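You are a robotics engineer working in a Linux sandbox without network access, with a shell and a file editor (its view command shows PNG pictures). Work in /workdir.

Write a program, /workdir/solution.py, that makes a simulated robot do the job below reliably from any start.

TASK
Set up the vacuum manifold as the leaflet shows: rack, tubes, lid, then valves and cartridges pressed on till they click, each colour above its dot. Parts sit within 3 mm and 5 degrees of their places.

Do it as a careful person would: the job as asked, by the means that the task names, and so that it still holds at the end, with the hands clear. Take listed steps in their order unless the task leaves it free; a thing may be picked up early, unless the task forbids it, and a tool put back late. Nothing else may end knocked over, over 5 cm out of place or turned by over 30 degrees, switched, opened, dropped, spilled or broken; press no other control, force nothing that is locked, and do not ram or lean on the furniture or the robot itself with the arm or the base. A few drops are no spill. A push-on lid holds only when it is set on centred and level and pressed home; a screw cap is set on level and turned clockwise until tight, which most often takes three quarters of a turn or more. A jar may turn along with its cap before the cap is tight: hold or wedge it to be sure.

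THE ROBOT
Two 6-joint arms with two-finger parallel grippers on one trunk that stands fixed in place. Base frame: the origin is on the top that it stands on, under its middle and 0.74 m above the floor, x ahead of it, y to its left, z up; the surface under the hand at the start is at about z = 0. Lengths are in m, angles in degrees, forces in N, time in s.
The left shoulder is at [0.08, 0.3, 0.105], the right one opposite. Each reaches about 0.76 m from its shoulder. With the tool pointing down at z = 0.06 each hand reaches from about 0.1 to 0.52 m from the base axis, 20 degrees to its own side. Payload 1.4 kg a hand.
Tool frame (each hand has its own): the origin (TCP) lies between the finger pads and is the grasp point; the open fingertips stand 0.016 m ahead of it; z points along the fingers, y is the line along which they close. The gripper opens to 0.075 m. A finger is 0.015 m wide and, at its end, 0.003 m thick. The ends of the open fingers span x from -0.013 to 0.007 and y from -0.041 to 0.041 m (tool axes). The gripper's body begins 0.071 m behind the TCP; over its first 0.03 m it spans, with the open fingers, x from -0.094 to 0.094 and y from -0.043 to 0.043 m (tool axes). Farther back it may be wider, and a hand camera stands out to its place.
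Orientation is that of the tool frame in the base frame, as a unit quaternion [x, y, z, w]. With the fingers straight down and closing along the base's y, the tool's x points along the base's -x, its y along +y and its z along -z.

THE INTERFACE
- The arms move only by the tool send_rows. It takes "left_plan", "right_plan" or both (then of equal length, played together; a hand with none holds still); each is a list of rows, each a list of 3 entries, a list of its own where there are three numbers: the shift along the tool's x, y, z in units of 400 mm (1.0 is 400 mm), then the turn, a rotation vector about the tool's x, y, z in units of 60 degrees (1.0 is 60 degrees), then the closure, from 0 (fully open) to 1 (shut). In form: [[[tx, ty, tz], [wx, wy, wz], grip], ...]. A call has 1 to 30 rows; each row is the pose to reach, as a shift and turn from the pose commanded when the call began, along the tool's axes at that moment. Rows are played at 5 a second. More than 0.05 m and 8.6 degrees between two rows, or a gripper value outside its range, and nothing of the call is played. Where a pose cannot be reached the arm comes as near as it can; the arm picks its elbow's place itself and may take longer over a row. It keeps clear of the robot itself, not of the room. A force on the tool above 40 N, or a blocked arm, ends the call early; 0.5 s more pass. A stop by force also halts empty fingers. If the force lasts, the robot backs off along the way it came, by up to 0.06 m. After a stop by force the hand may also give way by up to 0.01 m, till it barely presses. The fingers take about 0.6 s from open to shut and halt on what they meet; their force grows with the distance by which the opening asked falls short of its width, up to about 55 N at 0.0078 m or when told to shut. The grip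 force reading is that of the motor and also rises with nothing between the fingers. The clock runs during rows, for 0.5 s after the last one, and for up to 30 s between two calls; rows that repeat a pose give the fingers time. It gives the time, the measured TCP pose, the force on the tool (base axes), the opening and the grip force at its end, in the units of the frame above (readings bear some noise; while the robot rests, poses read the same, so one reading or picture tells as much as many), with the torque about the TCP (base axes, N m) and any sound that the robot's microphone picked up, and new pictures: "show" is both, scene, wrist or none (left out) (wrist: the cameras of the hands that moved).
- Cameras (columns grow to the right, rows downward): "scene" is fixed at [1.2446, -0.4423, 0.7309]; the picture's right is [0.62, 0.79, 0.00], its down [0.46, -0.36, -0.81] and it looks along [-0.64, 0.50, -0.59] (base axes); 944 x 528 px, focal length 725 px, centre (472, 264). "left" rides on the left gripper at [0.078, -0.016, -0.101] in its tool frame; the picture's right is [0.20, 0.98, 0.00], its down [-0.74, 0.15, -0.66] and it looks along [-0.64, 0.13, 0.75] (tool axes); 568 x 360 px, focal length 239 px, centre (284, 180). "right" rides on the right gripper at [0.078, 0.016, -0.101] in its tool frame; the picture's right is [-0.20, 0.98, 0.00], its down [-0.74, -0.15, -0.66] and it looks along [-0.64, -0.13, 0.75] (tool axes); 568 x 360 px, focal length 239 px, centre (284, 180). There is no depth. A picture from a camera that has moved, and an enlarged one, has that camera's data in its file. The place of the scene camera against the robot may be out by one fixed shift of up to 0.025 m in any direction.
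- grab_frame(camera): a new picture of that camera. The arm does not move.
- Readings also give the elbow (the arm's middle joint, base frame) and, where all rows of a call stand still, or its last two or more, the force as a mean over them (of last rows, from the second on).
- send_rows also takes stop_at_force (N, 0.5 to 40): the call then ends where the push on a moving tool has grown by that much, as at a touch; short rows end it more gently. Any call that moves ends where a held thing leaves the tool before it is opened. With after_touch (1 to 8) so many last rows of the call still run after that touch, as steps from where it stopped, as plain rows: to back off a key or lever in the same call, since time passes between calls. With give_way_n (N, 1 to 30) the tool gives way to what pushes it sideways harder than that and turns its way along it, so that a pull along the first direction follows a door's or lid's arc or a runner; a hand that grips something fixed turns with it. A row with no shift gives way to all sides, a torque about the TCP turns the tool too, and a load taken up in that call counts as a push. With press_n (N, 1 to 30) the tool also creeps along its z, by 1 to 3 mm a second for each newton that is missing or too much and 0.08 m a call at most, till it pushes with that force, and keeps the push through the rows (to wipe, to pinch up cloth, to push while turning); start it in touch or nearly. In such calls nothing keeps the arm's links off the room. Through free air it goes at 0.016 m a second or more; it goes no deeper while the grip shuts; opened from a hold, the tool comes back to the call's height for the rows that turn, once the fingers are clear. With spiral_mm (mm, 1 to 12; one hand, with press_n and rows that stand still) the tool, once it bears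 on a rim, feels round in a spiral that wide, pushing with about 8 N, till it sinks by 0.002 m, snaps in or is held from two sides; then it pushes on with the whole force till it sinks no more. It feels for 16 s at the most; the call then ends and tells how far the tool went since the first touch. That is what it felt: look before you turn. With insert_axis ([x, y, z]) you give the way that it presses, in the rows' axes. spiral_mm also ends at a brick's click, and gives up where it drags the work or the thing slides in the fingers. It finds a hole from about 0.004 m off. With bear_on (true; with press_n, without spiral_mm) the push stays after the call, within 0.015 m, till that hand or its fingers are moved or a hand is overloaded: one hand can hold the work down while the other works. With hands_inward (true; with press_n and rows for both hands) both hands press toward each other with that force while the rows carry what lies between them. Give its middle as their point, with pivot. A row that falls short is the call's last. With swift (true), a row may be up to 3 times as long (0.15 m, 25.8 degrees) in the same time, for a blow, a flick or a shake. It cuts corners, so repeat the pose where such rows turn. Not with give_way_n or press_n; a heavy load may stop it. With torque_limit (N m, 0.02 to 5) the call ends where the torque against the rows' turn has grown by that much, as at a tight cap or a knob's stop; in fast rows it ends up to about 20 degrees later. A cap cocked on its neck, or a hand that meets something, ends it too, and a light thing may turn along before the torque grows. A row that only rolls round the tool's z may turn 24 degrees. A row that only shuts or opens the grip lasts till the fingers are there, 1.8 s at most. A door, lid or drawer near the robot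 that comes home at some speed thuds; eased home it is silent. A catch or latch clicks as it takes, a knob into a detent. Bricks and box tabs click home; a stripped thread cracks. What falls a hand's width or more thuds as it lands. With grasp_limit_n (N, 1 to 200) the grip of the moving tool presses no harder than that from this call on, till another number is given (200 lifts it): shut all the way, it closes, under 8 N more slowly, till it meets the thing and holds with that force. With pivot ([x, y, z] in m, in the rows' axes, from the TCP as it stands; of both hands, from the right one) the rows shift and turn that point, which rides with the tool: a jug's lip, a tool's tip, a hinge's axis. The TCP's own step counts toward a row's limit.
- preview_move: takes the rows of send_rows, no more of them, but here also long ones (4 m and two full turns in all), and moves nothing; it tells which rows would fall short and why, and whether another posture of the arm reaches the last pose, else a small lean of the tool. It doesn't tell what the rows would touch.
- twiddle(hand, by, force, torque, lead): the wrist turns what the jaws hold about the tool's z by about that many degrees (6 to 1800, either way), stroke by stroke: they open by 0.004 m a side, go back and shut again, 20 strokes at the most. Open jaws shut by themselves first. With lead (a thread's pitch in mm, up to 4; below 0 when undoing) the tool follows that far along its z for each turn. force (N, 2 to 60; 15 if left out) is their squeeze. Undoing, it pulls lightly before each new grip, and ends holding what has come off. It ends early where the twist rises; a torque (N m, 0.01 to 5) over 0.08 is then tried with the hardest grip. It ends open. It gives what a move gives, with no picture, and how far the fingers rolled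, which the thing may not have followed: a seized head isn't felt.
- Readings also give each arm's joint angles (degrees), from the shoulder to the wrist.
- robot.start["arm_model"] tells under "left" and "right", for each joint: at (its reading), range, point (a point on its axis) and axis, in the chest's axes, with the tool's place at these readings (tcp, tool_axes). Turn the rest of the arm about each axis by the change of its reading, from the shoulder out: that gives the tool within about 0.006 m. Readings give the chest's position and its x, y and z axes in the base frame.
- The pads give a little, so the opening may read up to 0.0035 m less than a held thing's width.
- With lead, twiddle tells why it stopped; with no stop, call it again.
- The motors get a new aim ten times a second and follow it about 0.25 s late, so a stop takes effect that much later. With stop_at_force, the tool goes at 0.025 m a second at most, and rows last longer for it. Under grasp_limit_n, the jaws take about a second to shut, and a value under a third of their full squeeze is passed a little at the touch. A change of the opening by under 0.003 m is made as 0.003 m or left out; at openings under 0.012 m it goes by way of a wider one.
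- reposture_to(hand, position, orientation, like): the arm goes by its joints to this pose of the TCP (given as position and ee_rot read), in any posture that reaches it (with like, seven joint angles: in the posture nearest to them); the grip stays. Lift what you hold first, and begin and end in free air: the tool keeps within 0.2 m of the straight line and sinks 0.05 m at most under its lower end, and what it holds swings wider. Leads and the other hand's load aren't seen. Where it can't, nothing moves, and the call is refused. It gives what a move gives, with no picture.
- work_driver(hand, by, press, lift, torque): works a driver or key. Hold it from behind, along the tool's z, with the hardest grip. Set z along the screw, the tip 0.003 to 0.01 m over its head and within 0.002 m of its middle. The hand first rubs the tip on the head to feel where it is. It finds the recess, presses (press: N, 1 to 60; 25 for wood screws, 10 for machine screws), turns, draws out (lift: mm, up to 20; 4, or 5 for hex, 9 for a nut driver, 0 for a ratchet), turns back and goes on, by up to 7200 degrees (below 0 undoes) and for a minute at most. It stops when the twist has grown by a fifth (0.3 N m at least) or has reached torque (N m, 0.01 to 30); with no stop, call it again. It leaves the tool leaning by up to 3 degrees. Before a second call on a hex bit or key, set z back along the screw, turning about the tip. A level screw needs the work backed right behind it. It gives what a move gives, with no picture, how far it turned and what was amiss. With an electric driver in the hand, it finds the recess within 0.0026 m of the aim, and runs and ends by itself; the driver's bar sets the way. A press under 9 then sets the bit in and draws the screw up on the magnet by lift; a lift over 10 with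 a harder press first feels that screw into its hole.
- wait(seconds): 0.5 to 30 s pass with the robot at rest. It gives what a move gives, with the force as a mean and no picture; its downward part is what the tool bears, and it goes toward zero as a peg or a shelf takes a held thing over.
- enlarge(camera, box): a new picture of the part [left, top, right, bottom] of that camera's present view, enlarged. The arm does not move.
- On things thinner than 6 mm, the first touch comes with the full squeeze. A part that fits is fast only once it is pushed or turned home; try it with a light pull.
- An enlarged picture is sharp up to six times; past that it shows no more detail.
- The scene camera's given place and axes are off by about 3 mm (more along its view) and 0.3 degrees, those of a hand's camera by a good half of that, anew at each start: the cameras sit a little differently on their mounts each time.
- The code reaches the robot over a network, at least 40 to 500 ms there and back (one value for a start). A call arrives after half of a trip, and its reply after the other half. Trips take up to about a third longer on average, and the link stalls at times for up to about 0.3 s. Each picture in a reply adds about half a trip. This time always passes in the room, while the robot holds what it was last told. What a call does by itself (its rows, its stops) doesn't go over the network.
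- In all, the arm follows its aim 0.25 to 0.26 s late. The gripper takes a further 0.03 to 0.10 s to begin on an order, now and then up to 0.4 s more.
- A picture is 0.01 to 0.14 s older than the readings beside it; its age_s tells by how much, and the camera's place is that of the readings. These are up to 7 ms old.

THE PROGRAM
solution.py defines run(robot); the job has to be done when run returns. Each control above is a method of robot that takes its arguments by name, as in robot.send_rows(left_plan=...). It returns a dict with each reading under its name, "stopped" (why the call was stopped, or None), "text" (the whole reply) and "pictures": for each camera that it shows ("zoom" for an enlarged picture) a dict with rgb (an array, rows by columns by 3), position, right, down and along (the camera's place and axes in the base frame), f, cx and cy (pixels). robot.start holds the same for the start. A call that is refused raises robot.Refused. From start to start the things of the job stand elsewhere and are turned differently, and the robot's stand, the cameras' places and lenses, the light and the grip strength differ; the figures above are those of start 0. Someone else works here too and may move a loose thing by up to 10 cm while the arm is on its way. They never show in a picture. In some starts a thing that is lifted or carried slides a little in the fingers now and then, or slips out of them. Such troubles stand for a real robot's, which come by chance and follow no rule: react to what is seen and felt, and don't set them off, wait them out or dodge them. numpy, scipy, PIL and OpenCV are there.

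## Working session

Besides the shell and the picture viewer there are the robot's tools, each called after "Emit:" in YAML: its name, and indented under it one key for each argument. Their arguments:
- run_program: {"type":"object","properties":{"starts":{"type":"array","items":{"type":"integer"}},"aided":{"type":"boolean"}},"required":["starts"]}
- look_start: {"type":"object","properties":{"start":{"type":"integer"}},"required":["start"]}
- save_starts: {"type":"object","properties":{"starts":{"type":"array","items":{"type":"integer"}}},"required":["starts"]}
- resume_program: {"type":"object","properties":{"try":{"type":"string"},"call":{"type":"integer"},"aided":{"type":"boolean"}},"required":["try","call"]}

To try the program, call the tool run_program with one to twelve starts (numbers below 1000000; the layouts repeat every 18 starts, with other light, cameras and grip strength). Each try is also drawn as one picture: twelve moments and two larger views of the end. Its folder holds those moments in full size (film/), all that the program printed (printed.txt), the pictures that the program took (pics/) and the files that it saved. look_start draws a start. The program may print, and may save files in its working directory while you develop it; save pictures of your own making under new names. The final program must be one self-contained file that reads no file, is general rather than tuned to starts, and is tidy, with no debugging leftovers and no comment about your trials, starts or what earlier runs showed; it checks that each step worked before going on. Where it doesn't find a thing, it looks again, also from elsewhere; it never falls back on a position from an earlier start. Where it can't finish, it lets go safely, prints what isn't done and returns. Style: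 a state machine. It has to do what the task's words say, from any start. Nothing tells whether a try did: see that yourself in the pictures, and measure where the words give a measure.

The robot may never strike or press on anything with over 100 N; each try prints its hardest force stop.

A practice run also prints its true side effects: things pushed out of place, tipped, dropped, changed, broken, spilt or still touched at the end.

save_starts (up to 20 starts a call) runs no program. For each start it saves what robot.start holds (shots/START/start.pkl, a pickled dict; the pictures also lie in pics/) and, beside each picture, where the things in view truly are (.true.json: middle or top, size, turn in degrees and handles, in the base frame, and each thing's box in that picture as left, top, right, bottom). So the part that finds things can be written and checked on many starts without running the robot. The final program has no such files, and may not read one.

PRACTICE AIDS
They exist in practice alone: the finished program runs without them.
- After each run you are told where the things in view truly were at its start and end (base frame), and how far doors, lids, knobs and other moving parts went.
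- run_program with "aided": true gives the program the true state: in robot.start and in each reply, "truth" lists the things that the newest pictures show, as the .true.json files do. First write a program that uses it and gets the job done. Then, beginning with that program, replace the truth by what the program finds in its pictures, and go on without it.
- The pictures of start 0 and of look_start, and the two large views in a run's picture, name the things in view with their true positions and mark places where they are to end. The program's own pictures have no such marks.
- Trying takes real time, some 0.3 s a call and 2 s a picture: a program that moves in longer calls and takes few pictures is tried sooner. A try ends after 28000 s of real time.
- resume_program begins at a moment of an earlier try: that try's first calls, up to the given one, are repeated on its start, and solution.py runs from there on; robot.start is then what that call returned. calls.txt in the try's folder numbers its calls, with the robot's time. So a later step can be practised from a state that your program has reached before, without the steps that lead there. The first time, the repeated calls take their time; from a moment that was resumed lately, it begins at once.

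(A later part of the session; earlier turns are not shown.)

```bash
cd /workdir && cat src/30_vision.py src/40_world.py
```

```text
# ---------------------------------------------------------------------------------------------
# Pictures, and what the model predicts in them
# ---------------------------------------------------------------------------------------------

def tones(rgb):
    """Brightness and two hue coordinates that don't depend on it."""
    r, g, b = np.moveaxis(np.log(np.asarray(rgb, np.float32) + 14), -1, 0)
    return np.stack([(r + g) / 2, r - g, b - (r + g) / 2], -1)


CLASS_SPREAD = {"bench": (0.40, 0.075, 0.16), "dark": (0.42, 0.11, 0.20), "grey": (0.30, 0.06, 0.13),
                "white": (0.33, 0.075, 0.15), "red": (0.6, 0.35, 0.45), "yellow": (0.55, 0.16, 0.42),
                "green": (0.55, 0.25, 0.35), "blue": (0.6, 0.25, 0.33)}


class View:
    """One picture with its lens, balanced so that the bench has its usual colour."""

    def __init__(self, camera, picture, gain=None):
        self.camera = camera
        self.focal, self.middle = picture["f"], np.array([picture["cx"], picture["cy"]]) - 0.5
        raw = np.asarray(picture["rgb"], np.float32)
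        self.size = np.array(raw.shape[1::-1])
        self.gain = self.bench_gain(raw, np.ones(3) if gain is None else gain)
        self.rgb = cv2.GaussianBlur(raw, (0, 0), 0.7) * self.gain.astype(np.float32)
        self.pose = None
        self.maps = {}

    @staticmethod
    def bench_gain(raw, fallback):
        pixels = raw[::4, ::4].reshape(-1, 3)
        _, redness, blueness = tones(pixels).T
        bench = (redness < -0.03) & (redness > -0.3) & (blueness < -0.2) & (pixels[:, 1] > 70)
        if bench.mean() < 0.05:
            return fallback
        pixels = pixels[bench]
        bright = pixels[pixels[:, 1] >= np.percentile(pixels[:, 1], 35)]
        return PAINT_RGB[PAINT["bench"]] / np.median(bright, axis=0)

    def pixels(self, points):
        """Pixels of points given in the camera's frame."""
        return self.focal * points[..., :2] / np.maximum(points[..., 2:], 1e-3) + self.middle

    def project(self, points):
        return self.pixels(carry(inverse(self.pose), points))

    def rays(self, pixels):
        flat_rays = (np.asarray(pixels, float) - self.middle) / self.focal
        return unit(np.concatenate([flat_rays, np.ones(flat_rays.shape[:-1] + (1,))], -1)) @ self.pose[:3, :3].T

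    def inside(self, pixels, border=0):
        return np.all((pixels >= border) & (pixels <= self.size - 1 - border), -1)

    def scale(self, point):
        """Pixels a metre at a point."""
        return self.focal / max(carry(inverse(self.pose), point)[2], 0.03)

    def classes(self, blur=0):
        """How likely each pixel shows each of the first paints, blurred by so many pixels."""
        if blur not in self.maps:
            if blur:
                self.maps[blur] = cv2.blur(cv2.blur(self.classes(), (2 * blur + 1,) * 2), (blur | 1,) * 2)
            else:
                tone = tones(self.rgb)
                odds = [np.full(tone.shape[:2], 0.01, np.float32)]
                for name, spread in CLASS_SPREAD.items():
                    miss = (tone - tones(0.88 * PAINT_RGB[PAINT[name]])) / np.float32(spread)
                    odds.append(np.exp(-0.5 * np.minimum(np.einsum("ijk,ijk->ij", miss, miss), 60)))
                odds = np.stack(odds, -1)
                self.maps[blur] = (255 * odds / odds.sum(-1, keepdims=True)).astype(np.uint8)
        return self.maps[blur]


class Hits:
    """What rays from one point meet among placed shapes, each given as (owner, pose, solids)."""

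    def __init__(self, shapes, origin, rays):
        self.depth = np.where(rays[:, 2] < -1e-3, -origin[2] / np.minimum(rays[:, 2], -1e-3), 9.0)
        x, y, _ = (origin + self.depth[:, None] * rays).T
        self.paint = np.where((x > 0) & (x < 0.85) & (y > -0.24) & (y < 0.4), PAINT["bench"], PAINT["unknown"])
        self.shape = np.full(len(rays), -1)
        upward, veils = np.ones(len(rays)), []
        for index, (_, pose, solids) in enumerate(shapes):
            start, local = carry(inverse(pose), origin), rays @ pose[:3, :3]
            for solid in solids:
                offset = solid.centre - start
                gap = offset @ offset - solid.reach ** 2
                near = np.flatnonzero(local @ offset > np.sqrt(gap)) if gap > 0 else np.arange(len(rays))
                if not len(near):
                    continue
                depth, normal = solid.hit(start, local[near])
                if PAINT_OPACITY[solid.paint] < 1:
                    veils.append((near, depth, solid.paint))
                    continue
                closer = depth < self.depth[near]
                near = near[closer]
                self.depth[near], self.paint[near], self.shape[near] = depth[closer], solid.paint, index
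                upward[near] = normal[closer] @ pose[2, :3]
        self.points = origin + self.depth[:, None] * rays
        self.rgb = PAINT_RGB[self.paint] * (0.75 + 0.25 * upward)[:, None]
        self.veiled = np.zeros(len(rays), bool)
        for near, depth, paint in veils:
            near = near[depth < self.depth[near]]
            self.rgb[near] += PAINT_OPACITY[paint] * (PAINT_RGB[paint] - self.rgb[near])
            self.veiled[near] = True


def outline_samples(view, pose, solids, spacing):
    """Points and tangents on a shape's edges and silhouettes, about `spacing` pixels apart."""
    eye = carry(inverse(pose), view.pose[:3, 3])
    points, tangents, groups = [], [], []
    for solid in solids:
        step = max(spacing * norm(solid.centre - eye) / view.focal, 0.7 * MM, solid.reach / 25)
        for start, end, radius in solid.lines:
            count = int(norm(end - start) / step)
            along = start + ((np.arange(count) + 0.5) / max(count, 1))[:, None] * (end - start)
            tangent = unit(end - start)
            to_eye = eye - start - ((eye - start) @ tangent) * tangent
            sine = min(radius / max(norm(to_eye), 1e-6), 1.0)
            for side in (-1, 1) if radius else (0,):
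                across = side * np.sqrt(1 - sine ** 2) * np.cross(tangent, unit(to_eye))
                points.append(along + radius * (across + sine * unit(to_eye)))
                tangents.append(np.tile(tangent, (count, 1)))
        for centre, axis, radius in solid.circles:
            count = max(int(2 * np.pi * radius / step), 8)
            angle = (np.arange(count) * 2 * np.pi / count)[:, None]
            first = unit(np.cross(axis, (1.0, 0.1, 0.2)))
            radial = np.cos(angle) * first + np.sin(angle) * np.cross(axis, first)
            points.append(centre + radius * radial)
            tangents.append(np.cross(axis, radial))
    if not points:
        return np.zeros((0, 3)), np.zeros((0, 3)), np.zeros(0, int)
    groups = np.repeat(np.arange(len(points)), [len(p) for p in points])
    return np.vstack(points), np.vstack(tangents), groups


class Outline:
    """The visible edges of some owners in a view, with the step of colour expected across each."""

    def __init__(self, view, shapes, owners, spacing=5):
        self.view = view
        eye, to_camera, columns = view.pose[:3, 3], inverse(view.pose), []
        for index, (owner, pose, solids) in enumerate(shapes):
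            if owner in owners:
                local, tangent, group = outline_samples(view, pose, solids, spacing)
                columns.append((local, carry(pose, local), tangent @ pose[:3, :3].T,
                                np.full(len(local), index), group + 1000 * index))
        local, world, tangent, shape, group = (np.concatenate(column) for column in zip(*columns))
        seen = carry(to_camera, world)
        pixel = view.pixels(seen)
        along = view.pixels(carry(to_camera, world + 0.1 * MM * tangent)) - pixel
        scale = view.focal / np.maximum(seen[:, 2], 1e-3)
        keep = np.flatnonzero((seen[:, 2] > 0.03) & view.inside(pixel, 4) & (norm(along) > 0.02 * MM * scale))
        normal = unit(along[keep, ::-1] * (1, -1))
        pixel, scale, depth = pixel[keep], scale[keep], norm(world[keep] - eye)
        aside = np.maximum(1.6, 1.4 * MM * scale)[:, None] * normal
        hits = Hits(shapes, eye, view.rays(np.vstack([pixel - aside, pixel + aside, pixel])))
        rgb, paint, reach, met = (a.reshape((3, len(keep)) + a.shape[1:])
                                  for a in (hits.rgb, hits.paint, hits.depth, hits.shape))
        open_side = paint[:2] == PAINT["unknown"]
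        hidden = reach[2] < depth - np.where(met[2] == shape[keep], 6 * MM, 2 * MM)
        hidden |= ((reach[:2] < depth - 12 * MM) & (met[:2] != shape[keep])).any(0)
        hidden |= (open_side & (reach[:2] < depth + 4 * MM)).any(0) | open_side.all(0)
        plain = (paint[0] == paint[1]) & (norm(rgb[1] - rgb[0]) < 200) & (met[0] == met[1])
        good = ~hidden & ~plain & (norm(rgb[1] - rgb[0]) > 35)
        self.local, self.shape, self.group = local[keep][good], shape[keep][good], group[keep][good]
        self.normal, self.scale = normal[good], scale[good]
        self.sides, self.open_side = rgb[:2, good], open_side[:, good]

    def match(self, pixel, reach):
        """Distance along each normal from `pixel` to the likeliest edge; NaN where there is none."""
        half = int(np.ceil(reach.max())) + 3
        offsets = np.arange(-half, half + 1, dtype=np.float32)
        where = (pixel[:, None] + offsets[:, None] * self.normal[:, None]).astype(np.float32)
        profile = cv2.remap(self.view.rgb, where[..., 0], where[..., 1], cv2.INTER_LINEAR,
                            borderMode=cv2.BORDER_REPLICATE)
        before, after, offsets = profile[:, :-4], profile[:, 4:], offsets[2:-2]
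        first = np.where(self.open_side[0, :, None, None], before, self.sides[0][:, None])
        second = np.where(self.open_side[1, :, None, None], after, self.sides[1][:, None])
        expected, change = second - first, profile[:, 3:-1] - profile[:, 1:-3]
        strength = np.maximum((change * unit(expected)).sum(-1), 0)
        hue_miss = sum(norm((tones(seen) - tones(want)) * (0.45, 1, 0.7)) ** 2
                       for seen, want in ((before, first), (after, second)))
        peak = (strength >= np.roll(strength, 1, 1)) & (strength > np.roll(strength, -1, 1))
        peak &= (strength > np.maximum(7, 0.1 * norm(expected))) & (strength > 0.5 * norm(change))
        peak &= (np.abs(offsets) <= reach[:, None]) & (hue_miss < 0.8)
        merit = peak * np.sqrt(strength) * np.exp(-2 * hue_miss - (offsets / reach[:, None]) ** 2)
        best = np.clip(merit.argmax(1), 1, len(offsets) - 2)
        low, top, high = (strength[np.arange(len(best)), best + k] for k in (-1, 0, 1))
        fine = 0.5 * (high - low) / np.maximum(2 * top - low - high, 1e-6)
        return np.where(merit.max(1) > 0, offsets[best] + np.clip(fine, -1, 1), np.nan)


class Template:
    """Points on and around some owners with the paint that they should show, for coarse searches."""

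    def __init__(self, view, shapes, owners, count=300, rim=12 * MM):
        balls = [(carry(pose, solid.centre), solid.reach + rim) for owner, pose, solids in shapes
                 if owner in owners for solid in solids]
        spans = np.array([view.project(centre) + sign * radius * view.scale(centre)
                          for centre, radius in balls for sign in (-1, 1)])
        low, high = np.maximum(spans.min(0), -0.3 * view.size), np.minimum(spans.max(0), 1.3 * view.size)
        high = np.maximum(high, low + 8)
        step = np.sqrt(np.prod(high - low) / (14 * count))
        columns, rows = np.arange(low[0], high[0], step), np.arange(low[1], high[1], step)
        hits = Hits(shapes, view.pose[:3, 3], view.rays(np.stack(grid(columns, rows), -1)))
        own = np.isin(hits.shape, [k for k, shape in enumerate(shapes) if shape[0] in owners])
        away = ndimage.distance_transform_edt(~own.reshape(len(columns), len(rows))).ravel() * step
        usable = (away <= np.maximum(rim * view.focal / hits.depth, step)) & own.any()
        usable &= (hits.paint != PAINT["unknown"]) & (hits.paint != PAINT["hand"])
        share = np.bincount(hits.paint[usable], minlength=len(PAINT))[hits.paint] + 8.0
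        order = np.argsort(np.random.default_rng(0).random(len(own)) * np.sqrt(share) + 1e6 * ~usable)
        chosen = order[:min(count, usable.sum())]
        self.view, self.points, self.paint = view, hits.points[chosen], hits.paint[chosen]

    def score(self, moves, blur):
        """Mean agreement with the picture (0 to 1) if the points were moved by each of the poses."""
        view, scores = self.view, []
        classes = view.classes(blur)
        for start in range(0, len(moves), 2000):
            pixel = np.rint(view.pixels(carry(inverse(view.pose) @ moves[start:start + 2000], self.points)))
            inside = view.inside(pixel)
            column, row = np.moveaxis(np.where(inside[..., None], pixel, 0).astype(int), -1, 0)
            scores.append(np.where(inside, classes[row, column, self.paint] / 255, 0.3).sum(1))
        return np.concatenate(scores) / max(len(self.points), 1)

    def search(self, frame, covariance, rounds=7, count=500):
        """The twist of a frame, drawn from a covariance, under which the points fit best."""
        random = np.random.default_rng(1)
        mean, spread = np.zeros(6), covariance * 1.5
        for _ in range(rounds):
            twists = random.multivariate_normal(mean, spread, count, method="eigh", check_valid="ignore")
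            twists[0] = mean
            moves = frame @ nudge(twists) @ inverse(frame)
            travel = norm(self.view.project(carry(moves[:40], self.points[:40]))
                          - self.view.project(carry(moves[0], self.points[:40])))
            blur = int(2 ** np.clip(np.round(np.log2(np.median(travel) / 3 + 1e-6)), 0, 4))
            scores = self.score(moves, blur)
            elite = twists[np.argsort(-scores)[:count // 16]]
            mean, spread = elite[:count // 50].mean(0), np.cov(elite.T) + 0.08 * spread
        return mean, self.score((frame @ nudge(mean) @ inverse(frame))[None], 1)[0]


# ---------------------------------------------------------------------------------------------
# The world model and its filter
# ---------------------------------------------------------------------------------------------

def spread(shifts_mm, turns_deg):
    return np.concatenate([np.broadcast_to(shifts_mm, 3) * MM, np.broadcast_to(turns_deg, 3) * DEG])


class Frame:
    """A pose relative to a parent frame, with six error states in the filter."""

    def __init__(self, world):
        self.world, self.parent, self.local = world, None, np.eye(4)
        self.states = world.new_states(6)
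        world.frames.append(self)

    def put(self, parent, local, sigma):
        self.parent, self.local = parent, local
        self.world.forget(self.states, sigma)

    def pose(self):
        local = self.local @ nudge(self.world.error[self.states])
        return local if self.parent is None else self.parent.pose() @ local

    def jacobian(self):
        """Twist about the base origin for each error state."""
        out = np.zeros((6, len(self.world.error))) if self.parent is None else self.parent.jacobian()
        out[:, self.states] = adjoint(self.pose())
        return out


class Thing(Frame):
    def __init__(self, world, kind, colour=None):
        super().__init__(world)
        self.kind, self.colour = kind, colour
        self.name = f"{colour} {kind}" if colour else kind
        self.solids = SHAPES[kind](colour)
        self.known = False


class Linkage:
    """An arm's true joint angles: its readings plus an offset and a give under load for each joint."""

    PRIOR = np.concatenate([np.full(6, 2.0 * DEG), np.array([0.05, 0.2, 0.2, 0.6, 0.6, 0.6]) * DEG])

    def __init__(self, world, hand):
        self.world, self.hand = world, hand
        self.states = world.new_states(len(self.PRIOR))
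        self.values = np.zeros(len(self.PRIOR))
        world.forget(self.states, self.PRIOR)
        self.read, self.terms = None, None

    def error_terms(self, joints):
        return np.hstack([np.eye(6), np.diag(weight_torques(self.hand, joints))])

    def set_reading(self, joints):
        self.read, self.terms = joints, self.error_terms(joints)

    def joints(self):
        return self.read + self.terms @ (self.values + self.world.error[self.states])

    def pose(self):
        return tool_pose(self.hand, self.joints())

    def jacobian(self):
        out = np.zeros((6, len(self.world.error)))
        out[:, self.states] = joint_twists(self.hand, self.joints()) @ self.terms
        return out


def picture_pose(picture):
    pose = shift(*picture["position"])
    pose[:3, :3] = Rotation.from_matrix(np.array([picture[k] for k in ("right", "down", "along")]).T).as_matrix()
    return pose


def read_joints(reply, hand):
    """Joint angles from a reply, sharpened by its finer readings of the tool's and elbow's places."""
    a, side = np.array(reply[hand + "_joint angles"]) * DEG, SIDES[hand]
    joints = np.array([-side * a[0], a[1], a[3], a[4], -side * (a[5] - np.pi / 2), -side * a[6]])
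    poses, twists = link_poses(hand, joints), joint_twists(hand, joints)
    rows, misses = [np.eye(6) / (0.04 * DEG)], [np.zeros(6)]
    for key, link in (("_position", 6), ("_elbow", 2)):
        point = poses[link][:3, 3]
        rows.append((twists[:3] + np.cross(twists[3:].T, point).T) * (np.arange(6) < link) / (0.1 * MM))
        misses.append((reply[hand + key] - point) / (0.1 * MM))
    return joints + np.linalg.lstsq(np.vstack(rows), np.concatenate(misses), rcond=None)[0]


class World:
    """Where everything is, and how sure that is."""

    HAND_SLACK = spread(1.0, 0.3)

    def __init__(self, start):
        self.error, self.covariance, self.frames = np.zeros(0), np.zeros((0, 0)), []
        self.cameras = {name: Frame(self) for name in ("scene", "left", "right")}
        self.cameras["scene"].put(None, picture_pose(start["pictures"]["scene"]), spread(14, 0.35))
        self.arms, self.hands, self.openings = {}, {}, {}
        for hand in SIDES:
            self.arms[hand], self.hands[hand] = Linkage(self, hand), Frame(self)
            self.arms[hand].set_reading(read_joints(start, hand))
            self.hands[hand].put(self.arms[hand], np.eye(4), self.HAND_SLACK)
            mount = inverse(self.hands[hand].pose()) @ picture_pose(start["pictures"][hand])
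            self.cameras[hand].put(self.hands[hand], mount, spread(1.2, 0.2))
        self.stand, self.board, self.tank, self.rack, self.lid = (
            Thing(self, kind) for kind in ("stand", "board", "tank", "rack", "lid"))
        self.parts = {(kind, colour): Thing(self, kind, colour) for kind in LENGTH for colour in COLOURS}
        self.take_reading(start)

    def new_states(self, count):
        self.error, self.covariance = np.pad(self.error, (0, count)), np.pad(self.covariance, (0, count))
        return slice(len(self.error) - count, len(self.error))

    def forget(self, states, sigma, keep=0.0):
        """Replaces what is known of some states, but for a share, by a fresh uncertainty."""
        self.covariance[states] *= keep
        self.covariance[:, states] *= keep
        self.covariance[states, states] += np.diag(sigma ** 2) * (1 - keep ** 2)

    def loosen(self, frame, sigma):
        self.covariance[frame.states, frame.states] += np.diag(sigma ** 2)

    def take_reading(self, reply):
        for hand, arm in self.arms.items():
            joints, frame = read_joints(reply, hand), self.hands[hand]
            keep = np.exp(-max(np.abs(joints - arm.read).max() - 0.2 * DEG, 0) / (40 * DEG))
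            frame.local = nudge(keep * twist_of(frame.local))
            self.forget(frame.states, self.HAND_SLACK, keep)
            arm.set_reading(joints)
            self.openings[hand] = reply[hand + "_gripper_width"]

    def things(self):
        return [frame for frame in self.frames if isinstance(frame, Thing) and frame.known]

    def arm_shapes(self, hand):
        tool = self.hands[hand].pose()
        shapes = [(hand, pose, solids) for pose, solids in zip(link_poses(hand, self.arms[hand].joints()), LINK_SHAPES)]
        shapes += [(hand, tool @ shift(y=side * self.openings[hand] / 2), FINGER_SHAPES[side]) for side in (-1, 1)]
        return shapes + [(hand, tool, HAND_SHAPES[hand]), (hand, self.cameras[hand].pose(), CAMERA_SHAPE)]

    def shapes(self):
        shapes = [(thing, thing.pose(), thing.solids) for thing in self.things()]
        return shapes + self.arm_shapes("left") + self.arm_shapes("right") + [(None, np.eye(4), FIXTURE_SHAPE)]

    def relative_jacobian(self, frame, reference):
        """Twist of a frame against another, in its own axes, for each error state."""
        return adjoint(inverse(frame.pose())) @ (frame.jacobian() - reference.jacobian())

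    def relative_covariance(self, frame, reference):
        jacobian = self.relative_jacobian(frame, reference)
        return jacobian @ self.covariance @ jacobian.T

    def commit(self):
        """Moves the error states into the poses and values that they belong to."""
        for frame in self.frames:
            frame.local = frame.local @ nudge(self.error[frame.states])
        for arm in self.arms.values():
            arm.values = arm.values + self.error[arm.states]
        self.error[:] = 0

    def pull_in(self, view, things):
        """Coarse search for a rigid group of things; sets the error states as a start for `fit`."""
        camera = self.cameras[view.camera]
        view.pose = camera.pose()
        jacobian = self.relative_jacobian(things[0], camera)
        covariance = jacobian @ self.covariance @ jacobian.T
        template = Template(view, self.shapes(), things)
        if len(template.points) < 20:
            return 0.0
        twist, score = template.search(things[0].pose(), covariance)
        wanted = inverse(view.pose) @ things[0].pose() @ nudge(twist)
        for _ in range(3):
            miss = twist_of(inverse(things[0].pose()) @ camera.pose() @ wanted)
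            self.error += self.covariance @ jacobian.T @ np.linalg.solve(covariance + 1e-10 * np.eye(6), miss)
        return score

    def edge_equations(self, outline, shapes, reach_mm):
        """Normal equations of one view's edges, and for each owner how many edges fit, of how many."""
        view, camera = outline.view, self.cameras[outline.view.camera]
        view.pose, camera_jacobian = camera.pose(), camera.jacobian()
        information, pull, tally = np.zeros_like(self.covariance), np.zeros_like(self.error), {}
        for index in np.unique(outline.shape):
            outline.world[outline.shape == index] = carry(shapes[index][0].pose(), outline.local[outline.shape == index])
        seen = carry(inverse(view.pose), outline.world)
        reach = np.clip(reach_mm * MM * outline.scale, 1.5 + reach_mm / 2, 40)
        miss = outline.match(view.pixels(seen), reach)
        found = np.isfinite(miss)
        miss = np.nan_to_num(miss)
        slope = np.column_stack([outline.normal, -(outline.normal * seen[:, :2]).sum(1) / seen[:, 2]])
        slope = (slope * view.focal / seen[:, 2:]) @ view.pose[:3, :3].T
        rows = np.hstack([slope, np.cross(outline.world, slope)])
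        sigma = np.hypot(0.35, 0.2 * MM * outline.scale)
        _, group, size = np.unique(outline.group, return_inverse=True, return_counts=True)
        weight = found / (1 + (miss / np.maximum(1.5 * sigma, reach / 4)) ** 2) ** 2
        weight /= sigma ** 2 * (1 + size[group] / 4)
        for index in np.unique(outline.shape):
            own, thing = outline.shape == index, shapes[index][0]
            jacobian = thing.jacobian() - camera_jacobian
            weighted = rows[own].T * weight[own]
            information += jacobian.T @ (weighted @ rows[own]) @ jacobian
            pull += jacobian.T @ (weighted @ miss[own])
            tally[thing] = np.array([(found & (np.abs(miss) < 2.5 * sigma))[own].sum(), own.sum()])
        outline.miss = np.where(found, miss, np.nan)
        return information, pull, tally

    def fit(self, views, things, reaches=(4, 3, 2, 1.5, 1, 1)):
        """Matches the things' edges in present views.  Nothing is kept until `accept` is called."""
        posterior, tally = self.covariance, {}
        for step, reach in enumerate(reaches):
            if step in (0, len(reaches) // 2):
                shapes = self.shapes()
                for view in views:
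                    view.pose = self.cameras[view.camera].pose()
                outlines = [Outline(view, shapes, things) for view in views]
                for o in outlines: o.world = np.zeros_like(o.local)
            information, pull = np.zeros_like(self.covariance), np.zeros_like(self.error)
            tally = {thing: np.zeros(2) for thing in things}
            for outline in outlines:
                if len(outline.local):
                    more_information, more_pull, counts = self.edge_equations(outline, shapes, reach)
                    information, pull = information + more_information, pull + more_pull
                    for thing, count in counts.items():
                        tally[thing] += count
            posterior = np.linalg.solve(np.eye(len(pull)) + self.covariance @ information, self.covariance)
            self.error = posterior @ (pull + information @ self.error)
        for view in views:
            view.pose = self.cameras[view.camera].pose()
        self.outlines = outlines
        return (posterior + posterior.T) / 2, tally

    def accept(self, posterior):
        self.covariance = posterior
        self.commit()

    def reject(self):
        self.error[:] = 0
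```

```bash
cd /workdir && cat dev/rb.py dev/util.py dev/kin.py tmp/cal1.py tmp/cal2.py tmp/cal3.py tmp/lay.py tmp/mont.py solution.py
```

```text
import numpy as np, pickle, time
from kin import *
class RB:
    def __init__(s,robot):
        s.r=robot; s.last=robot.start; s.log=[]; s.n=0
        s.cmd={h:pread(s.last,h) for h in SIDE}; s.grip={h:0.0 for h in SIDE}
        s.rec('start',{},robot.start)
    def rec(s,name,kw,r):
        d={k:v for k,v in r.items() if k!='pictures'}
        d['pictures']={c:{k:v for k,v in p.items() if k!='rgb'} for c,p in r.get('pictures',{}).items()}
        s.log.append(dict(n=s.n,name=name,kw=kw,r=d,cmd={h:s.cmd[h].copy() for h in SIDE},t=time.time()))
    def call(s,name,**kw):
        s.n+=1
        r=getattr(s.r,name)(**kw); s.rec(name,kw,r)
        if 'left_position' in r: s.last=r
        return r
    def save(s): pickle.dump(s.log,open('log.pkl','wb'))
    def rows(s,plans,**kw):
        n=max(len(p) for p in plans.values()); a={}
        for h,P in plans.items():
            P=list(P)+[P[-1]]*(n-len(P)); rows=[]
            for M in P:
                D=inv(s.cmd[h])@M
                rows.append([list(D[:3,3]/0.4),list(Rot.from_matrix(D[:3,:3]).as_rotvec()/np.radians(60)),s.grip[h]])
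            a[h+'_plan']=rows; s.cmd[h]=P[-1].copy()
        return s.call('send_rows',**a,**kw)
    def jpath(s,h,M):
        q0=ik(h,s.cmd[h]); q1=ik(h,M); assert ok(q1),(h,M,q1)
        n=1
        while True:
            P=[fk(h,q0+(q1-q0)*k/n) for k in range(n+1)]
            D=[inv(a)@b for a,b in zip(P,P[1:])]
            if max(np.linalg.norm(d[:3,3]) for d in D)<0.04 and max(Rot.from_matrix(d[:3,:3]).magnitude() for d in D)<np.radians(8): return P[1:]
            n+=1
    def go(s,goals,**kw):
        P={h:s.jpath(h,M) for h,M in goals.items()}
        while max(len(p) for p in P.values())>30:
            s.rows({h:p[:30] for h,p in P.items()}); P={h:(p[30:] or p[-1:]) for h,p in P.items()}
        r=s.rows(P,**kw)
        if r['stopped']: print('STOP',s.n,r['stopped'])
        return r
    def zoom(s,cam,pic,p,z=6):
        d=np.array(p)-pic['position']; k=pic['f']/(d@pic['along']); u=pic['cx']+k*d@pic['right']; v=pic['cy']+k*d@pic['down']
        W,H=2*pic['cx'],2*pic['cy']; w,h=W/z/2,H/z/2
        u=np.clip(u,w,W-w); v=np.clip(v,h,H-h)
        return s.call('enlarge',camera=cam,box=[int(u-w),int(v-h),int(u+w),int(v+h)])
    def repost(s,h,M):
        r=s.call('reposture_to',hand=h,position=[float(x) for x in M[:3,3]],orientation=[float(x) for x in Rot.from_matrix(M[:3,:3]).as_quat()])
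        s.cmd[h]=M.copy(); s.log[-1]['cmd'][h]=M.copy(); return r
def which(robot):
    import json,glob
    p=robot.start['pictures']['scene']['position']
    for f in glob.glob('/workdir/shots/*/pics/000_scene.json'):
        if np.linalg.norm(np.array(json.load(open(f))['position'])-p)<1e-3: return int(f.split('/')[3])
def campose(p): return T(np.array([p['right'],p['down'],p['along']]).T,p['position'])
import os; os.environ['OPENBLAS_NUM_THREADS']='1'
import sys,json,glob,pickle,time; sys.path[:0]=['/workdir/dev','/workdir/tmp']
from sol import *
import sol
from mont import mont
np.set_printoptions(precision=2,suppress=True,linewidth=170)
NAMES={'manifold tank':('tank',(23,0,62)),'collection rack':('rack',(0,0,49)),'manifold lid':('lid',(0,0,26.5)),'lid board':('board',(0,0,4)),'cartridge board':('stand',(0,0,23))}
def tname(t):
    if t['name'] in NAMES: return NAMES[t['name']][0]
    w=t['name'].split(); return w[0]+' '+w[-1]
def mid(th):
    for k,c in NAMES.values():
        if k==th.kind: return np.array(c)*MM
    return np.array([0,0,LENGTH[th.kind]/2])
def allthings(w): return {f.name:f for f in w.frames if isinstance(f,sol.Thing)}
def loadpic(f):
    p=json.load(open(f[:-4]+'.json')); p['rgb']=cv2.imread(f)[...,::-1].copy(); p['file']=f; return p
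def loadrun(run):
    L=pickle.load(open(f'/workdir/runs/{run}/log.pkl','rb'))
    F={c:sorted(glob.glob(f'/workdir/runs/{run}/pics/*_{c}.png'),key=lambda f:int(f.split('/')[-1].split('_')[0])) for c in ('scene','left','right','zoom')}
    for l in L:
        for c in l['r']['pictures']: l['r']['pictures'][c]['file']=F[c].pop(0)
    return L
def draw(o,s=1):
    v=o.view; im=cv2.resize(np.clip(v.rgb,0,255).astype(np.uint8)[...,::-1].copy(),None,fx=s,fy=s,interpolation=cv2.INTER_CUBIC)
    if len(o.local)==0: return im
    P=v.project(o.world)
    for p,n,m in zip(P,o.normal,o.miss):
        a=tuple(np.rint(((p+.5)*s-.5)*16).astype(int))
        if np.isnan(m): cv2.circle(im,a,16,(0,0,255),-1,cv2.LINE_AA,4)
        else:
            cv2.line(im,a,tuple(np.rint(((p+n*m*4+.5)*s-.5)*16).astype(int)),(255,255,0),1,cv2.LINE_AA,4); cv2.circle(im,a,12,(255,0,255),-1,cv2.LINE_AA,4)
    return im
import numpy as np
from scipy.spatial.transform import Rotation as Rot
SIDE={'left':1,'right':-1}
L1,L2,BEND,L3=0.264,0.25224,np.arctan2(0.06,0.245),0.074
TCP=np.array([0.044,0,0.1664])
LO=np.radians([-148,-88,2,-88,-88,-118]); HI=np.radians([148,118,175,88,88,118])
def rx(a): c,s=np.cos(a),np.sin(a); return np.array([[1,0,0],[0,c,-s],[0,s,c]])
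def ry(a): c,s=np.cos(a),np.sin(a); return np.array([[c,0,s],[0,1,0],[-s,0,c]])
def rz(a): c,s=np.cos(a),np.sin(a); return np.array([[c,-s,0],[s,c,0],[0,0,1]])
def T(R=np.eye(3),p=(0,0,0)):
    M=np.eye(4); M[:3,:3]=R; M[:3,3]=p; return M
def inv(M): return T(M[:3,:3].T,-M[:3,:3].T@M[:3,3])
def qread(r,h):
    a=np.radians(r[h+'_joint angles']); s=SIDE[h]
    return np.array([-s*a[0],a[1],a[3],a[4],-s*(a[5]-np.pi/2),-s*a[6]])
def frames(h,q):
    F=[T(rz(q[0]),(0.06,0.3*SIDE[h],0.105))]
    F.append(F[-1]@T(ry(q[1]),(0.02,0,0)))
    F.append(F[-1]@T(ry(q[2]),(0,0,L1)))
    F.append(F[-1]@T(ry(q[3]),(-0.06,0,0.245)))
    F.append(F[-1]@T(rx(q[4]),(0,0,L3)))
    F.append(F[-1]@T(rz(q[5])))
    F.append(F[-1]@T(p=TCP))
    return F
def fk(h,q): return frames(h,q)[-1]
def ik(h,M):
    R=M[:3,:3]; w=M[:3,3]-R@TCP-np.array([0.06,0.3*SIDE[h],0.105])
    q1=np.arctan2(w[1],w[0]); R1=rz(-q1)@R; z=R1[:,2]
    q5=-np.arcsin(np.clip(z[1],-1,1)); ph=np.arctan2(z[0],z[2])%(2*np.pi)
    r=np.hypot(w[0],w[1])-0.02-L3*np.sin(ph); u=w[2]-L3*np.cos(ph)
    c=(r*r+u*u-L1*L1-L2*L2)/(2*L1*L2)
    if abs(c)>1: return None
    e=np.arccos(c); q2=np.arctan2(r,u)-np.arctan2(L2*np.sin(e),L1+L2*np.cos(e)); q3=e+BEND
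    R6=(ry(ph)@rx(q5)).T@R1
    return np.array([q1,q2,q3,ph-q2-q3,q5,np.arctan2(R6[1,0],R6[0,0])])
def ok(q,m=0): return q is not None and np.all(q>LO+m) and np.all(q<HI-m)
def tool(p,az,tilt,roll=0):
    return T(rz(np.radians(az))@ry(np.pi-np.radians(tilt))@rz(np.radians(roll)),p)
def pread(r,h): return T(Rot.from_quat(r[h+'_ee_rot']).as_matrix(),r[h+'_position'])
import sys; sys.path.insert(0,'/workdir/dev')
from util import *
run=sys.argv[1]; L=loadrun(run); st=L[0]['r']
def mk():
    w=World(st); A=allthings(w)
    for t in st['truth']+[dict(name='cartridge board',centre=[.29,.02,.023],yaw=0,tilt=0)]:
        th=A[tname(t)]
        if t['tilt']>0: continue
        c=np.array(t['centre']); 
        P=flat(*c,t['yaw']*DEG)@shift(*-mid(th)); P[2,3]=round(P[2,3]/0.004)*0.004
        th.put(None,P,spread((.3,.3,.01),(.01,.01,.3)) if th.kind not in('stand','tube') else spread(.01,.01)); th.known=True
    return w
out=[];ims=[]
for l in L[1:]:
    for h in SIDES:
        if h in l['r']['pictures']:
            w=mk(); w.take_reading(l['r']); w.loosen(w.hands[h],spread(5,1)); t0=time.time()
            v=View(h,loadpic(l['r']['pictures'][h]['file']))
            sc=w.pull_in(v,w.things()); t1=time.time()
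            post,tally=w.fit([v],w.things(),(6,4,3,2,2,1.5,1,1))
            T=sum(tally.values()); nom=picture_pose(l['r']['pictures'][h]); J=adjoint(inverse(v.pose))@w.cameras[h].jacobian()
            C=J@post@J.T
            print(l['n'],h,round(sc,2),T,twist_of(inverse(nom)@v.pose)/spread(1,1),np.sqrt(np.diag(C))/spread(1,1),round(t1-t0,2),round(time.time()-t1,2))
            out.append(dict(h=h,q=w.arms[h].read,pose=v.pose,nom=nom,C=C,T=T,n=l['n'],r=l['r'],cmd=l['cmd'][h])); ims.append(draw(w.outlines[0]))
pickle.dump(out,open(f'tmp/cal_{run}.pkl','wb'))
mont(ims[:5]+ims[-5:-1],'tmp/m.png',3)
import sys; sys.path.insert(0,'/workdir/dev')
from util import *
def feats(d):
    h,q=d['h'],d['q']; Ad=adjoint(inverse(d['nom'])); J=Ad@joint_twists(h,q)*DEG; g=weight_torques(h,q)
    lag=(solve_joints(h,d['cmd'])-q)/DEG; LP=link_poses(h,q)
    F=dict(off=J*3,mount=np.diag(spread(1.5,0.2)),grav=J*g*np.array([.1,.3,.3,1,1,1]),sgn=J*np.tanh(g/0.05),lag=J*np.sign(lag),gain=J*q,sin=np.hstack([J*np.sin(q),J*np.cos(q)]),sin2=np.hstack([J*np.sin(2*q),J*np.cos(2*q)]),
      base=Ad@adjoint(shift(*SHOULDER[h]))*spread(2,.5),geo=np.hstack([Ad@adjoint(P)*spread(1,.3) for P in LP]))
    return F
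def fit(D,keys):
    W=[np.linalg.inv(np.linalg.cholesky(d['C']+np.diag(spread(.3,.05)**2))) for d in D]
    A=[np.hstack([d['F'][k] for k in keys]) for d in D]; y=[twist_of(inverse(d['nom'])@d['pose']) for d in D]
    wt=np.ones(len(D))
    for it in range(4):
        AA=np.vstack([k*w@a for w,a,k in zip(W,A,wt)]); yy=np.concatenate([k*w@a for w,a,k in zip(W,y,wt)])
        x=np.linalg.solve(AA.T@AA+np.eye(AA.shape[1]),AA.T@yy)
        R=np.array([b-a@x for a,b in zip(A,y)]); e=np.array([norm(w@r) for w,r in zip(W,R)]); wt=1/np.sqrt(1+(e/(2*np.median(e)))**4)
    return x,R/spread(1,1),np.median(e)
S={}
for run in ('004_start8','004_start9','004_start13'):
    for h in SIDES:
        D=[d for d in pickle.load(open(f'tmp/cal_{run}.pkl','rb')) if d['h']==h and d['T'][0]>250 and d['T'][0]>0.6*d['T'][1]]
        for d in D: d['F']=feats(d)
        S[run,h]=D
if __name__=='__main__':
  print([len(D) for D in S.values()])
  b=['off','mount']
  for keys in [b]+[b+[k] for k in ('grav','sgn','lag','gain','sin','base','geo')]+[b+['grav',k] for k in ('sgn','lag','gain','sin','base','geo')]+[b+['grav','sgn',k] for k in ('lag','gain','sin','base','geo')]+[b+['grav','sgn','lag',k] for k in ('gain','sin','sin2','base','geo')]:
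    o=[fit(D,keys) for D in S.values()]
    print(keys[2:],np.array([a[2] for a in o]),1.48*np.median(np.abs(np.vstack([a[1] for a in o])),0))
from cal2 import *
for (run,h),D in S.items():
    L=pickle.load(open(f'runs/{run}/log.pkl','rb')); Q={l['n']:read_joints(l['r'],h) for l in L if 'left_position' in l['r']}
    N=sorted(Q)
    for d in D:
        J=d['F']['off']/3; g=weight_torques(h,d['q']); d['g']=g; d['J']=J
        for b in (0.3,0.7,1.2):
            s=np.zeros(6)
            for n0,n1 in zip(N,N[1:]):
                if n1<=d['n']: s=np.clip(s-(Q[n1]-Q[n0])/DEG/b,-1,1)
            d['F'][f'play{b}']=J*s; d['s']=s
        lag=(solve_joints(h,d['cmd'])-d['q']); d['lag']=lag/DEG
        tau=lag*[80,80,80,10,10,10]; d['tau']=tau-g
        d['F']['tau']=J*lag/DEG
        for k in (.03,.1,.3): d['F'][f'mot{k}']=J*np.tanh((tau-g)/k)
if __name__=='__main__':
  b=['off','mount','base']
  for keys in [b+k for k in (['lag'],['tau'],['play0.3'],['play0.7'],['play1.2'],['mot0.03'],['mot0.1'],['mot0.3'])]+[b+['play0.7',k] for k in ('grav','sgn','gain','sin','geo','tau','mot0.1')]+[b+['play0.7','grav',k] for k in ('sgn','gain','sin','sin2','geo','tau','mot0.1')]:
    o=[fit(D,keys) for D in S.values()]
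    print(keys[3:],np.array([a[2] for a in o]),1.48*np.median(np.abs(np.vstack([a[1] for a in o])),0))
  for k,D in S.items():
    x,R,e=fit(D,b+['play0.7','grav']); print(k,'off',x[:6]*3,'mount',x[6:9]*1.5,x[9:12]*.2,'base',x[12:15]*2,x[15:18]*.5,'\n    play',x[18:24],'grav',x[24:]*[.1,.3,.3,1,1,1])
import json,sys
short={'manifold tank':'TANK','collection rack':'RACK','manifold lid':'LID','lid board':'BOARD'}
for i in map(int,sys.argv[1:]):
    T={}
    for c in ('scene','left','right'):
        for t in json.load(open(f'shots/{i}/pics/000_{c}.true.json'))['things']: T[t['name']]=t
    out=[]
    for n,t in T.items():
        if 'tube' in n and not n.startswith('red') and t['tilt']==0 and t['centre'][2]==0.058: continue
        s=short.get(n) or (n[0]+n.split()[-1][0].upper())
        out.append(f"{s}({round(t['centre'][0]*1000)},{round(t['centre'][1]*1000)},{round(t['centre'][2]*1000)} y{t['yaw']:.0f}"+(f" t{t['tilt']}" if t['tilt'] else '')+")")
    print(i,len(T),' '.join(out))
import cv2, numpy as np, sys
def mont(files,out,cols=2,scale=1.0,label=True):
    ims=[]
    for f in files:
        im=cv2.imread(f) if isinstance(f,str) else f
        if scale!=1: im=cv2.resize(im,None,fx=scale,fy=scale,interpolation=cv2.INTER_AREA if scale<1 else cv2.INTER_CUBIC)
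        if label and isinstance(f,str): cv2.putText(im,f.split('/')[-1][:-4],(3,14),0,0.5,(255,0,255),1)
        ims.append(im)
    h=max(i.shape[0] for i in ims); w=max(i.shape[1] for i in ims)
    rows=(len(ims)+cols-1)//cols
    o=np.zeros((rows*h,cols*w,3),np.uint8)
    for k,i in enumerate(ims): o[k//cols*h:k//cols*h+i.shape[0],k%cols*w:k%cols*w+i.shape[1]]=i
    cv2.imwrite(out,o)
if __name__=='__main__':
    mont(sys.argv[3:],'/workdir/tmp/m.png',int(sys.argv[1]),float(sys.argv[2]))
import sys; sys.path.insert(0,'/workdir/dev')
from rb import *
np.set_printoptions(precision=2,suppress=True,linewidth=170)
PARK={h:tool((0.36,0.3*s,0.24),0,35) for h,s in SIDE.items()}
def calib(b,n):
    rng=np.random.default_rng(n); sc=b.r.start['pictures']['scene']
    tr={t['name']:t for t in b.r.start['truth']}
    b.zoom('scene',sc,(0.29,0.02,0.04),3.5)
    for nm in ('manifold tank','collection rack','manifold lid'): b.zoom('scene',sc,tr[nm]['centre'],4 if 'tank' not in nm else 3.2)
    for h in SIDE:
        C=inv(pread(b.r.start,h))@campose(b.r.start['pictures'][h]); Q=[]
        while len(Q)<32:
            M=tool((rng.uniform(.15,.5),SIDE[h]*rng.uniform(-.02,.25),rng.uniform(.16,.3)),rng.uniform(-180,180),rng.uniform(-30,40),rng.uniform(-40,40))
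            q=ik(h,M)
            if not ok(q,0.06) or q[2]<0.6 or q[1]<-0.5 or abs(q[0])>1.3: continue
            W=M@C
            if W[2,3]<0.18: continue
            d=(inv(W)@[0.29,0.02,0.03,1])[:3]
            if d[2]<0.15 or abs(d[0]/d[2])>0.7 or not -0.5<d[1]/d[2]<0.0: continue
            Q.append(M)
        for M in Q+[PARK[h]]:
            if min(P[2,3] for P in b.jpath(h,M))<0.15 or min(P[0,3] for P in b.jpath(h,M))<0.14: b.go({h:PARK[h]})
            b.go({h:M},show='wrist')
def settle(b):
    h='right'; rng=np.random.default_rng(0)
    P=[tool((0.58,-0.12,0.22),30,70),tool((0.33,-0.2,0.06),10,5),tool((0.66,-0.2,0.2),20,80),tool((0.42,-0.22,0.08),-20,35)]
    for name,seq in [('none',[0]),('hold10',[0]*10),('d1',[2*(-1)**k*(1-k/8) for k in range(9)]),('d1long',[2.5*(-1)**k*(1-k/16) for k in range(17)]),('d2',[2*(-1)**(k//2)*(1-(k//2)/8) for k in range(17)]),('c1',[1.2*(-1)**k for k in range(10)]+[0])]:
        for M in P:
            b.go({h:M}); q=ik(h,M)
            A=np.radians([0.35,1.2,1.0,1.2,0.9,0.7])*[1,1,-1,1,1,1]
            try: r=b.rows({h:[fk(h,q+A*a) for a in seq]},swift=True)
            except b.r.Refused as e: print(e); b.cmd[h]=M; continue
            print(name,np.degrees(qread(r,h)-q),(pread(r,h)-M)[:3,3]*1000,r['stopped'],r['time_s'])
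def stiff(b):
    h='right'; b.grip[h]=1
    for M in (tool((0.35,-0.2,0.03),19,0),tool((0.55,-0.2,0.03),11.5,35)):
        U=M.copy(); U[2,3]=0.1; b.go({h:U}); b.go({h:M})
        for z in (0.02,0.01,0,-0.01,-0.02,-0.03,-0.045,-0.06,-0.08,-0.04,0.0,0.05):
            M[2,3]=z; r=b.rows({h:[M,M,M,M]})
            print(z,np.degrees(qread(r,h)-ik(h,M)),pread(r,h)[:3,3]*1000,r['right_wrist_force'],r['right_wrist_torque'],r['stopped'])
            if r['stopped']: print(r['text']); break
        b.go({h:U}); b.repost(h,U)
def drag(b):
    h='right'; t=[t for t in b.r.start['truth'] if t['name']=='manifold tank'][0]
    K=T(rz(np.radians(t['yaw'])),t['centre'][:2]+[0]); b.grip[h]=1
    p=(K@[-0.023,-0.09,0.04,1])[:3]
    b.go({h:tool(p+[0,0,0.15],30,50)}); b.go({h:tool(p,30,50)})
    for k in range(8):
        p=p+[0,0.02,0]; r=b.rows({h:[tool(p,30,50)]*4},show='scene')
        print(p*1000,pread(r,h)[:3,3]*1000,r['right_wrist_force'],[(t['centre'],t['yaw']) for t in r['truth'] if 'tank' in t['name']],r['stopped'])
    b.go({h:tool(p-[0,0.1,-0.02],30,50)})
def run(robot):
    b=RB(robot); n=which(robot)
    try:
        for h in SIDE:
            r=b.repost(h,PARK[h]); print(np.degrees(qread(r,h)-ik(h,PARK[h])),r['time_s'])
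        if n==1: settle(b)
        elif n==3: stiff(b)
        elif n==2: drag(b)
        else: calib(b,n)
    finally: b.save(); print('.'*1500)
```

View /workdir/start0/pics/000_scene.png

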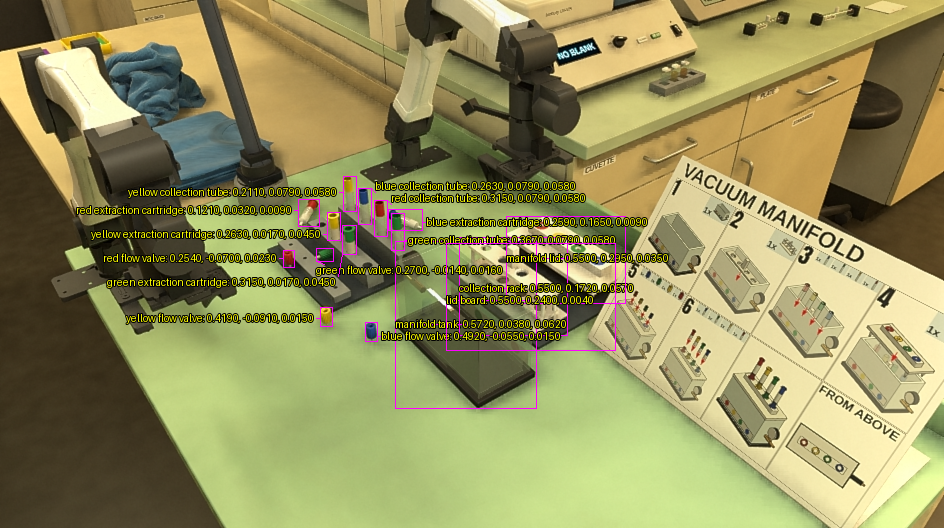

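```bash
cd /workdir && python3 tmp/lay.py 0 1 2 3 4 5 6 7 8 9 10 11 12 13 14 15 16 17
```

```text
0 16 TANK(572,38,62 y178) RACK(550,172,57 y0) LID(550,295,35 y0) rT(315,79,58 y0) rV(254,-70,23 y129) rC(121,32,9 y-137 t87) yV(419,-91,15 y-178) yC(263,17,45 y0) gV(270,-14,16 y-1 t90) gC(315,17,45 y0) bV(492,-55,15 y156) bC(259,165,9 y-76 t87) BOARD(550,240,4 y0)
1 16 TANK(590,1,62 y-6) RACK(515,132,57 y178) LID(548,361,31 y-1 t7) rT(316,82,58 y0) rV(264,-42,27 y0) rC(347,-117,9 y-55 t88) yV(396,-119,8 y136 t90) yC(264,20,45 y0) gV(243,-98,15 y-78) gC(316,20,45 y0) bV(151,143,15 y-114) bC(257,223,9 y-68 t87) BOARD(550,240,4 y0)
2 16 TANK(662,-51,62 y3) RACK(600,143,57 y109) LID(525,338,31 y172 t7) rT(316,82,58 y0) rV(280,-10,16 y4 t90) rC(123,56,9 y36 t87) yV(346,-101,8 y4 t90) yC(264,20,45 y0) gV(237,-89,15 y2) gC(316,20,45 y0) bV(334,262,15 y144) bC(152,102,9 y6 t87) BOARD(554,222,4 y-3)
3 16 TANK(637,49,62 y-2) RACK(550,172,57 y0) LID(440,329,31 y153 t3) rT(316,82,58 y0) rV(295,-88,15 y177) rC(131,139,9 y-21 t87) yV(346,-10,16 y174 t90) yC(264,20,45 y0) gV(212,-42,27 y0) gC(316,20,45 y0) bV(153,81,8 y-89 t90) bC(231,-124,9 y-2 t87) BOARD(550,240,4 y0)
4 16 TANK(605,26,62 y11) RACK(550,172,57 y0) LID(220,289,27 y-67) rT(316,82,58 y0) rV(270,-67,23 y104) rC(455,85,9 y-13 t87) yV(351,-9,23 y-126) yC(235,-11,21 y91 t77) gV(306,-85,15 y-51) gC(249,51,17 y86 t88) bV(159,43,15 y37) bC(375,-128,9 y-33 t87) BOARD(550,240,4 y0)
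5 16 TANK(620,-28,62 y35) RACK(550,172,57 y0) LID(535,338,35 y16) rT(305,93,58 y0) rV(264,-111,8 y-21 t90) rC(141,-37,9 y-140 t87) yV(421,-54,15 y67) yC(253,31,45 y0) gV(207,-113,15 y161) gC(305,31,45 y0) bV(163,121,15 y25) bC(405,176,9 y150 t88) BOARD(550,240,4 y0)
6 16 TANK(629,9,62 y3) RACK(556,145,57 y-13) LID(514,315,31 y168 t3) rT(317,80,58 y0) rV(209,-72,23 y-139) rC(314,250,9 y57 t87) yV(363,-88,15 y-17) yC(265,17,45 y0) gV(280,-108,15 y68) gC(317,18,45 y0) bV(428,-120,15 y-180) bC(126,122,9 y-66 t87) BOARD(553,229,4 y-3)
7 16 TANK(470,0,62 y0) RACK(459,147,57 y29) LID(470,322,35 y164) rT(216,82,58 y0) rV(190,-96,15 y67) rC(285,173,9 y-101 t88) yV(261,-105,15 y137) yC(126,44,17 y-91 t88) gV(167,-8,23 y-168) gC(216,20,45 y0) bV(320,106,15 y-96) bC(21,115,9 y65 t87) BOARD(450,240,4 y0)
8 16 TANK(613,-28,62 y110) RACK(550,172,57 y0) LID(531,315,35 y167) rT(316,82,58 y0) rV(264,-42,27 y0) rC(197,154,9 y-154 t87) yV(385,-97,15 y118) yC(264,20,45 y0) gV(308,-66,23 y43) gC(316,20,45 y0) bV(395,226,15 y25) bC(346,271,9 y-139 t87) BOARD(550,240,4 y0)
9 16 TANK(628,17,62 y2) RACK(550,172,57 y0) LID(427,331,31 y159 t3) rT(316,82,58 y0) rV(272,-100,8 y89 t90) rC(291,205,9 y178 t87) yV(410,-66,15 y137) yC(264,20,45 y0) gV(291,-85,9 y41 t96) gC(298,-12,22 y-63 t76) bV(412,149,15 y90) bC(213,201,9 y-132 t87) BOARD(550,240,4 y0)
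10 16 TANK(570,0,62 y0) RACK(579,174,57 y124) LID(209,289,27 y74) rT(316,82,58 y0) rV(244,-68,23 y68) rC(173,-130,9 y-45 t87) yV(408,-45,9 y99 t98) yC(264,20,45 y0) gV(220,-100,15 y-169) gC(316,20,45 y0) bV(469,-99,15 y45) bC(431,71,9 y177 t88) BOARD(540,243,4 y-1)
11 16 TANK(605,-32,62 y-100) RACK(550,172,57 y0) LID(474,358,31 y175 t7) rT(316,82,58 y0) rV(243,-10,16 y180 t90) rC(470,70,9 y-168 t87) yV(435,-92,15 y172) yC(264,20,45 y0) gV(286,-97,15 y-82) gC(316,20,45 y0) bV(483,-119,15 y-35) bC(203,184,9 y35 t87) BOARD(550,240,4 y0)
12 16 TANK(590,-49,62 y175) RACK(550,172,57 y0) LID(550,295,35 y0) rT(316,82,58 y0) rV(216,-105,15 y-24) rC(609,74,9 y20 t87) yV(369,-7,23 y-45) yC(264,20,45 y0) gV(265,-116,8 y1 t90) gC(280,44,17 y91 t88) bV(168,76,15 y-131) bC(389,152,9 y-111 t87) BOARD(550,240,4 y0)
13 16 TANK(584,2,62 y2) RACK(543,153,57 y-162) LID(385,338,31 y175 t3) rT(316,82,58 y0) rV(261,-73,23 y-3) rC(116,55,9 y166 t87) yV(433,-29,8 y106 t90) yC(264,20,45 y0) gV(219,-13,23 y43) gC(316,20,45 y0) bV(359,224,15 y-48) bC(158,-122,9 y151 t87) BOARD(536,259,4 y3)
14 16 TANK(632,-30,62 y-8) RACK(550,172,57 y0) LID(550,295,35 y0) rT(304,88,58 y4) rV(193,-89,8 y51 t90) rC(406,33,9 y4 t88) yV(365,-76,15 y175) yC(235,-36,28 y168 t90) gV(224,-114,15 y-51) gC(308,26,45 y4) bV(277,210,15 y84) bC(118,4,9 y4 t87) BOARD(550,240,4 y0)
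15 16 TANK(629,2,62 y6) RACK(532,143,57 y-170) LID(542,341,35 y-158) rT(316,82,58 y0) rV(255,-98,15 y-49) rC(154,16,9 y-174 t87) yV(432,-56,15 y-67) yC(264,20,45 y0) gV(308,-101,15 y61) gC(316,20,45 y0) bV(308,240,15 y-117) bC(151,-101,9 y-94 t87) BOARD(550,240,4 y0)
16 16 TANK(590,7,62 y-6) RACK(573,135,57 y176) LID(500,326,31 y149 t3) rT(316,82,58 y0) rV(293,-99,15 y1) rC(439,-108,9 y94 t87) yV(337,-93,15 y135) yC(264,20,45 y0) gV(199,-118,8 y176 t90) gC(316,20,45 y0) bV(416,43,15 y-17) bC(123,66,9 y-35 t88) BOARD(550,240,4 y0)
17 16 TANK(613,44,62 y4) RACK(545,172,57 y-1) LID(446,298,31 y178 t3) rT(316,82,58 y0) rV(276,-93,15 y-87) rC(207,-126,9 y142 t87) yV(431,-25,8 y-91 t90) yC(264,20,45 y0) gV(212,-42,27 y0) gC(316,20,45 y0) bV(292,222,15 y-141) bC(158,-117,9 y-24 t87) BOARD(546,240,4 y-1)
```

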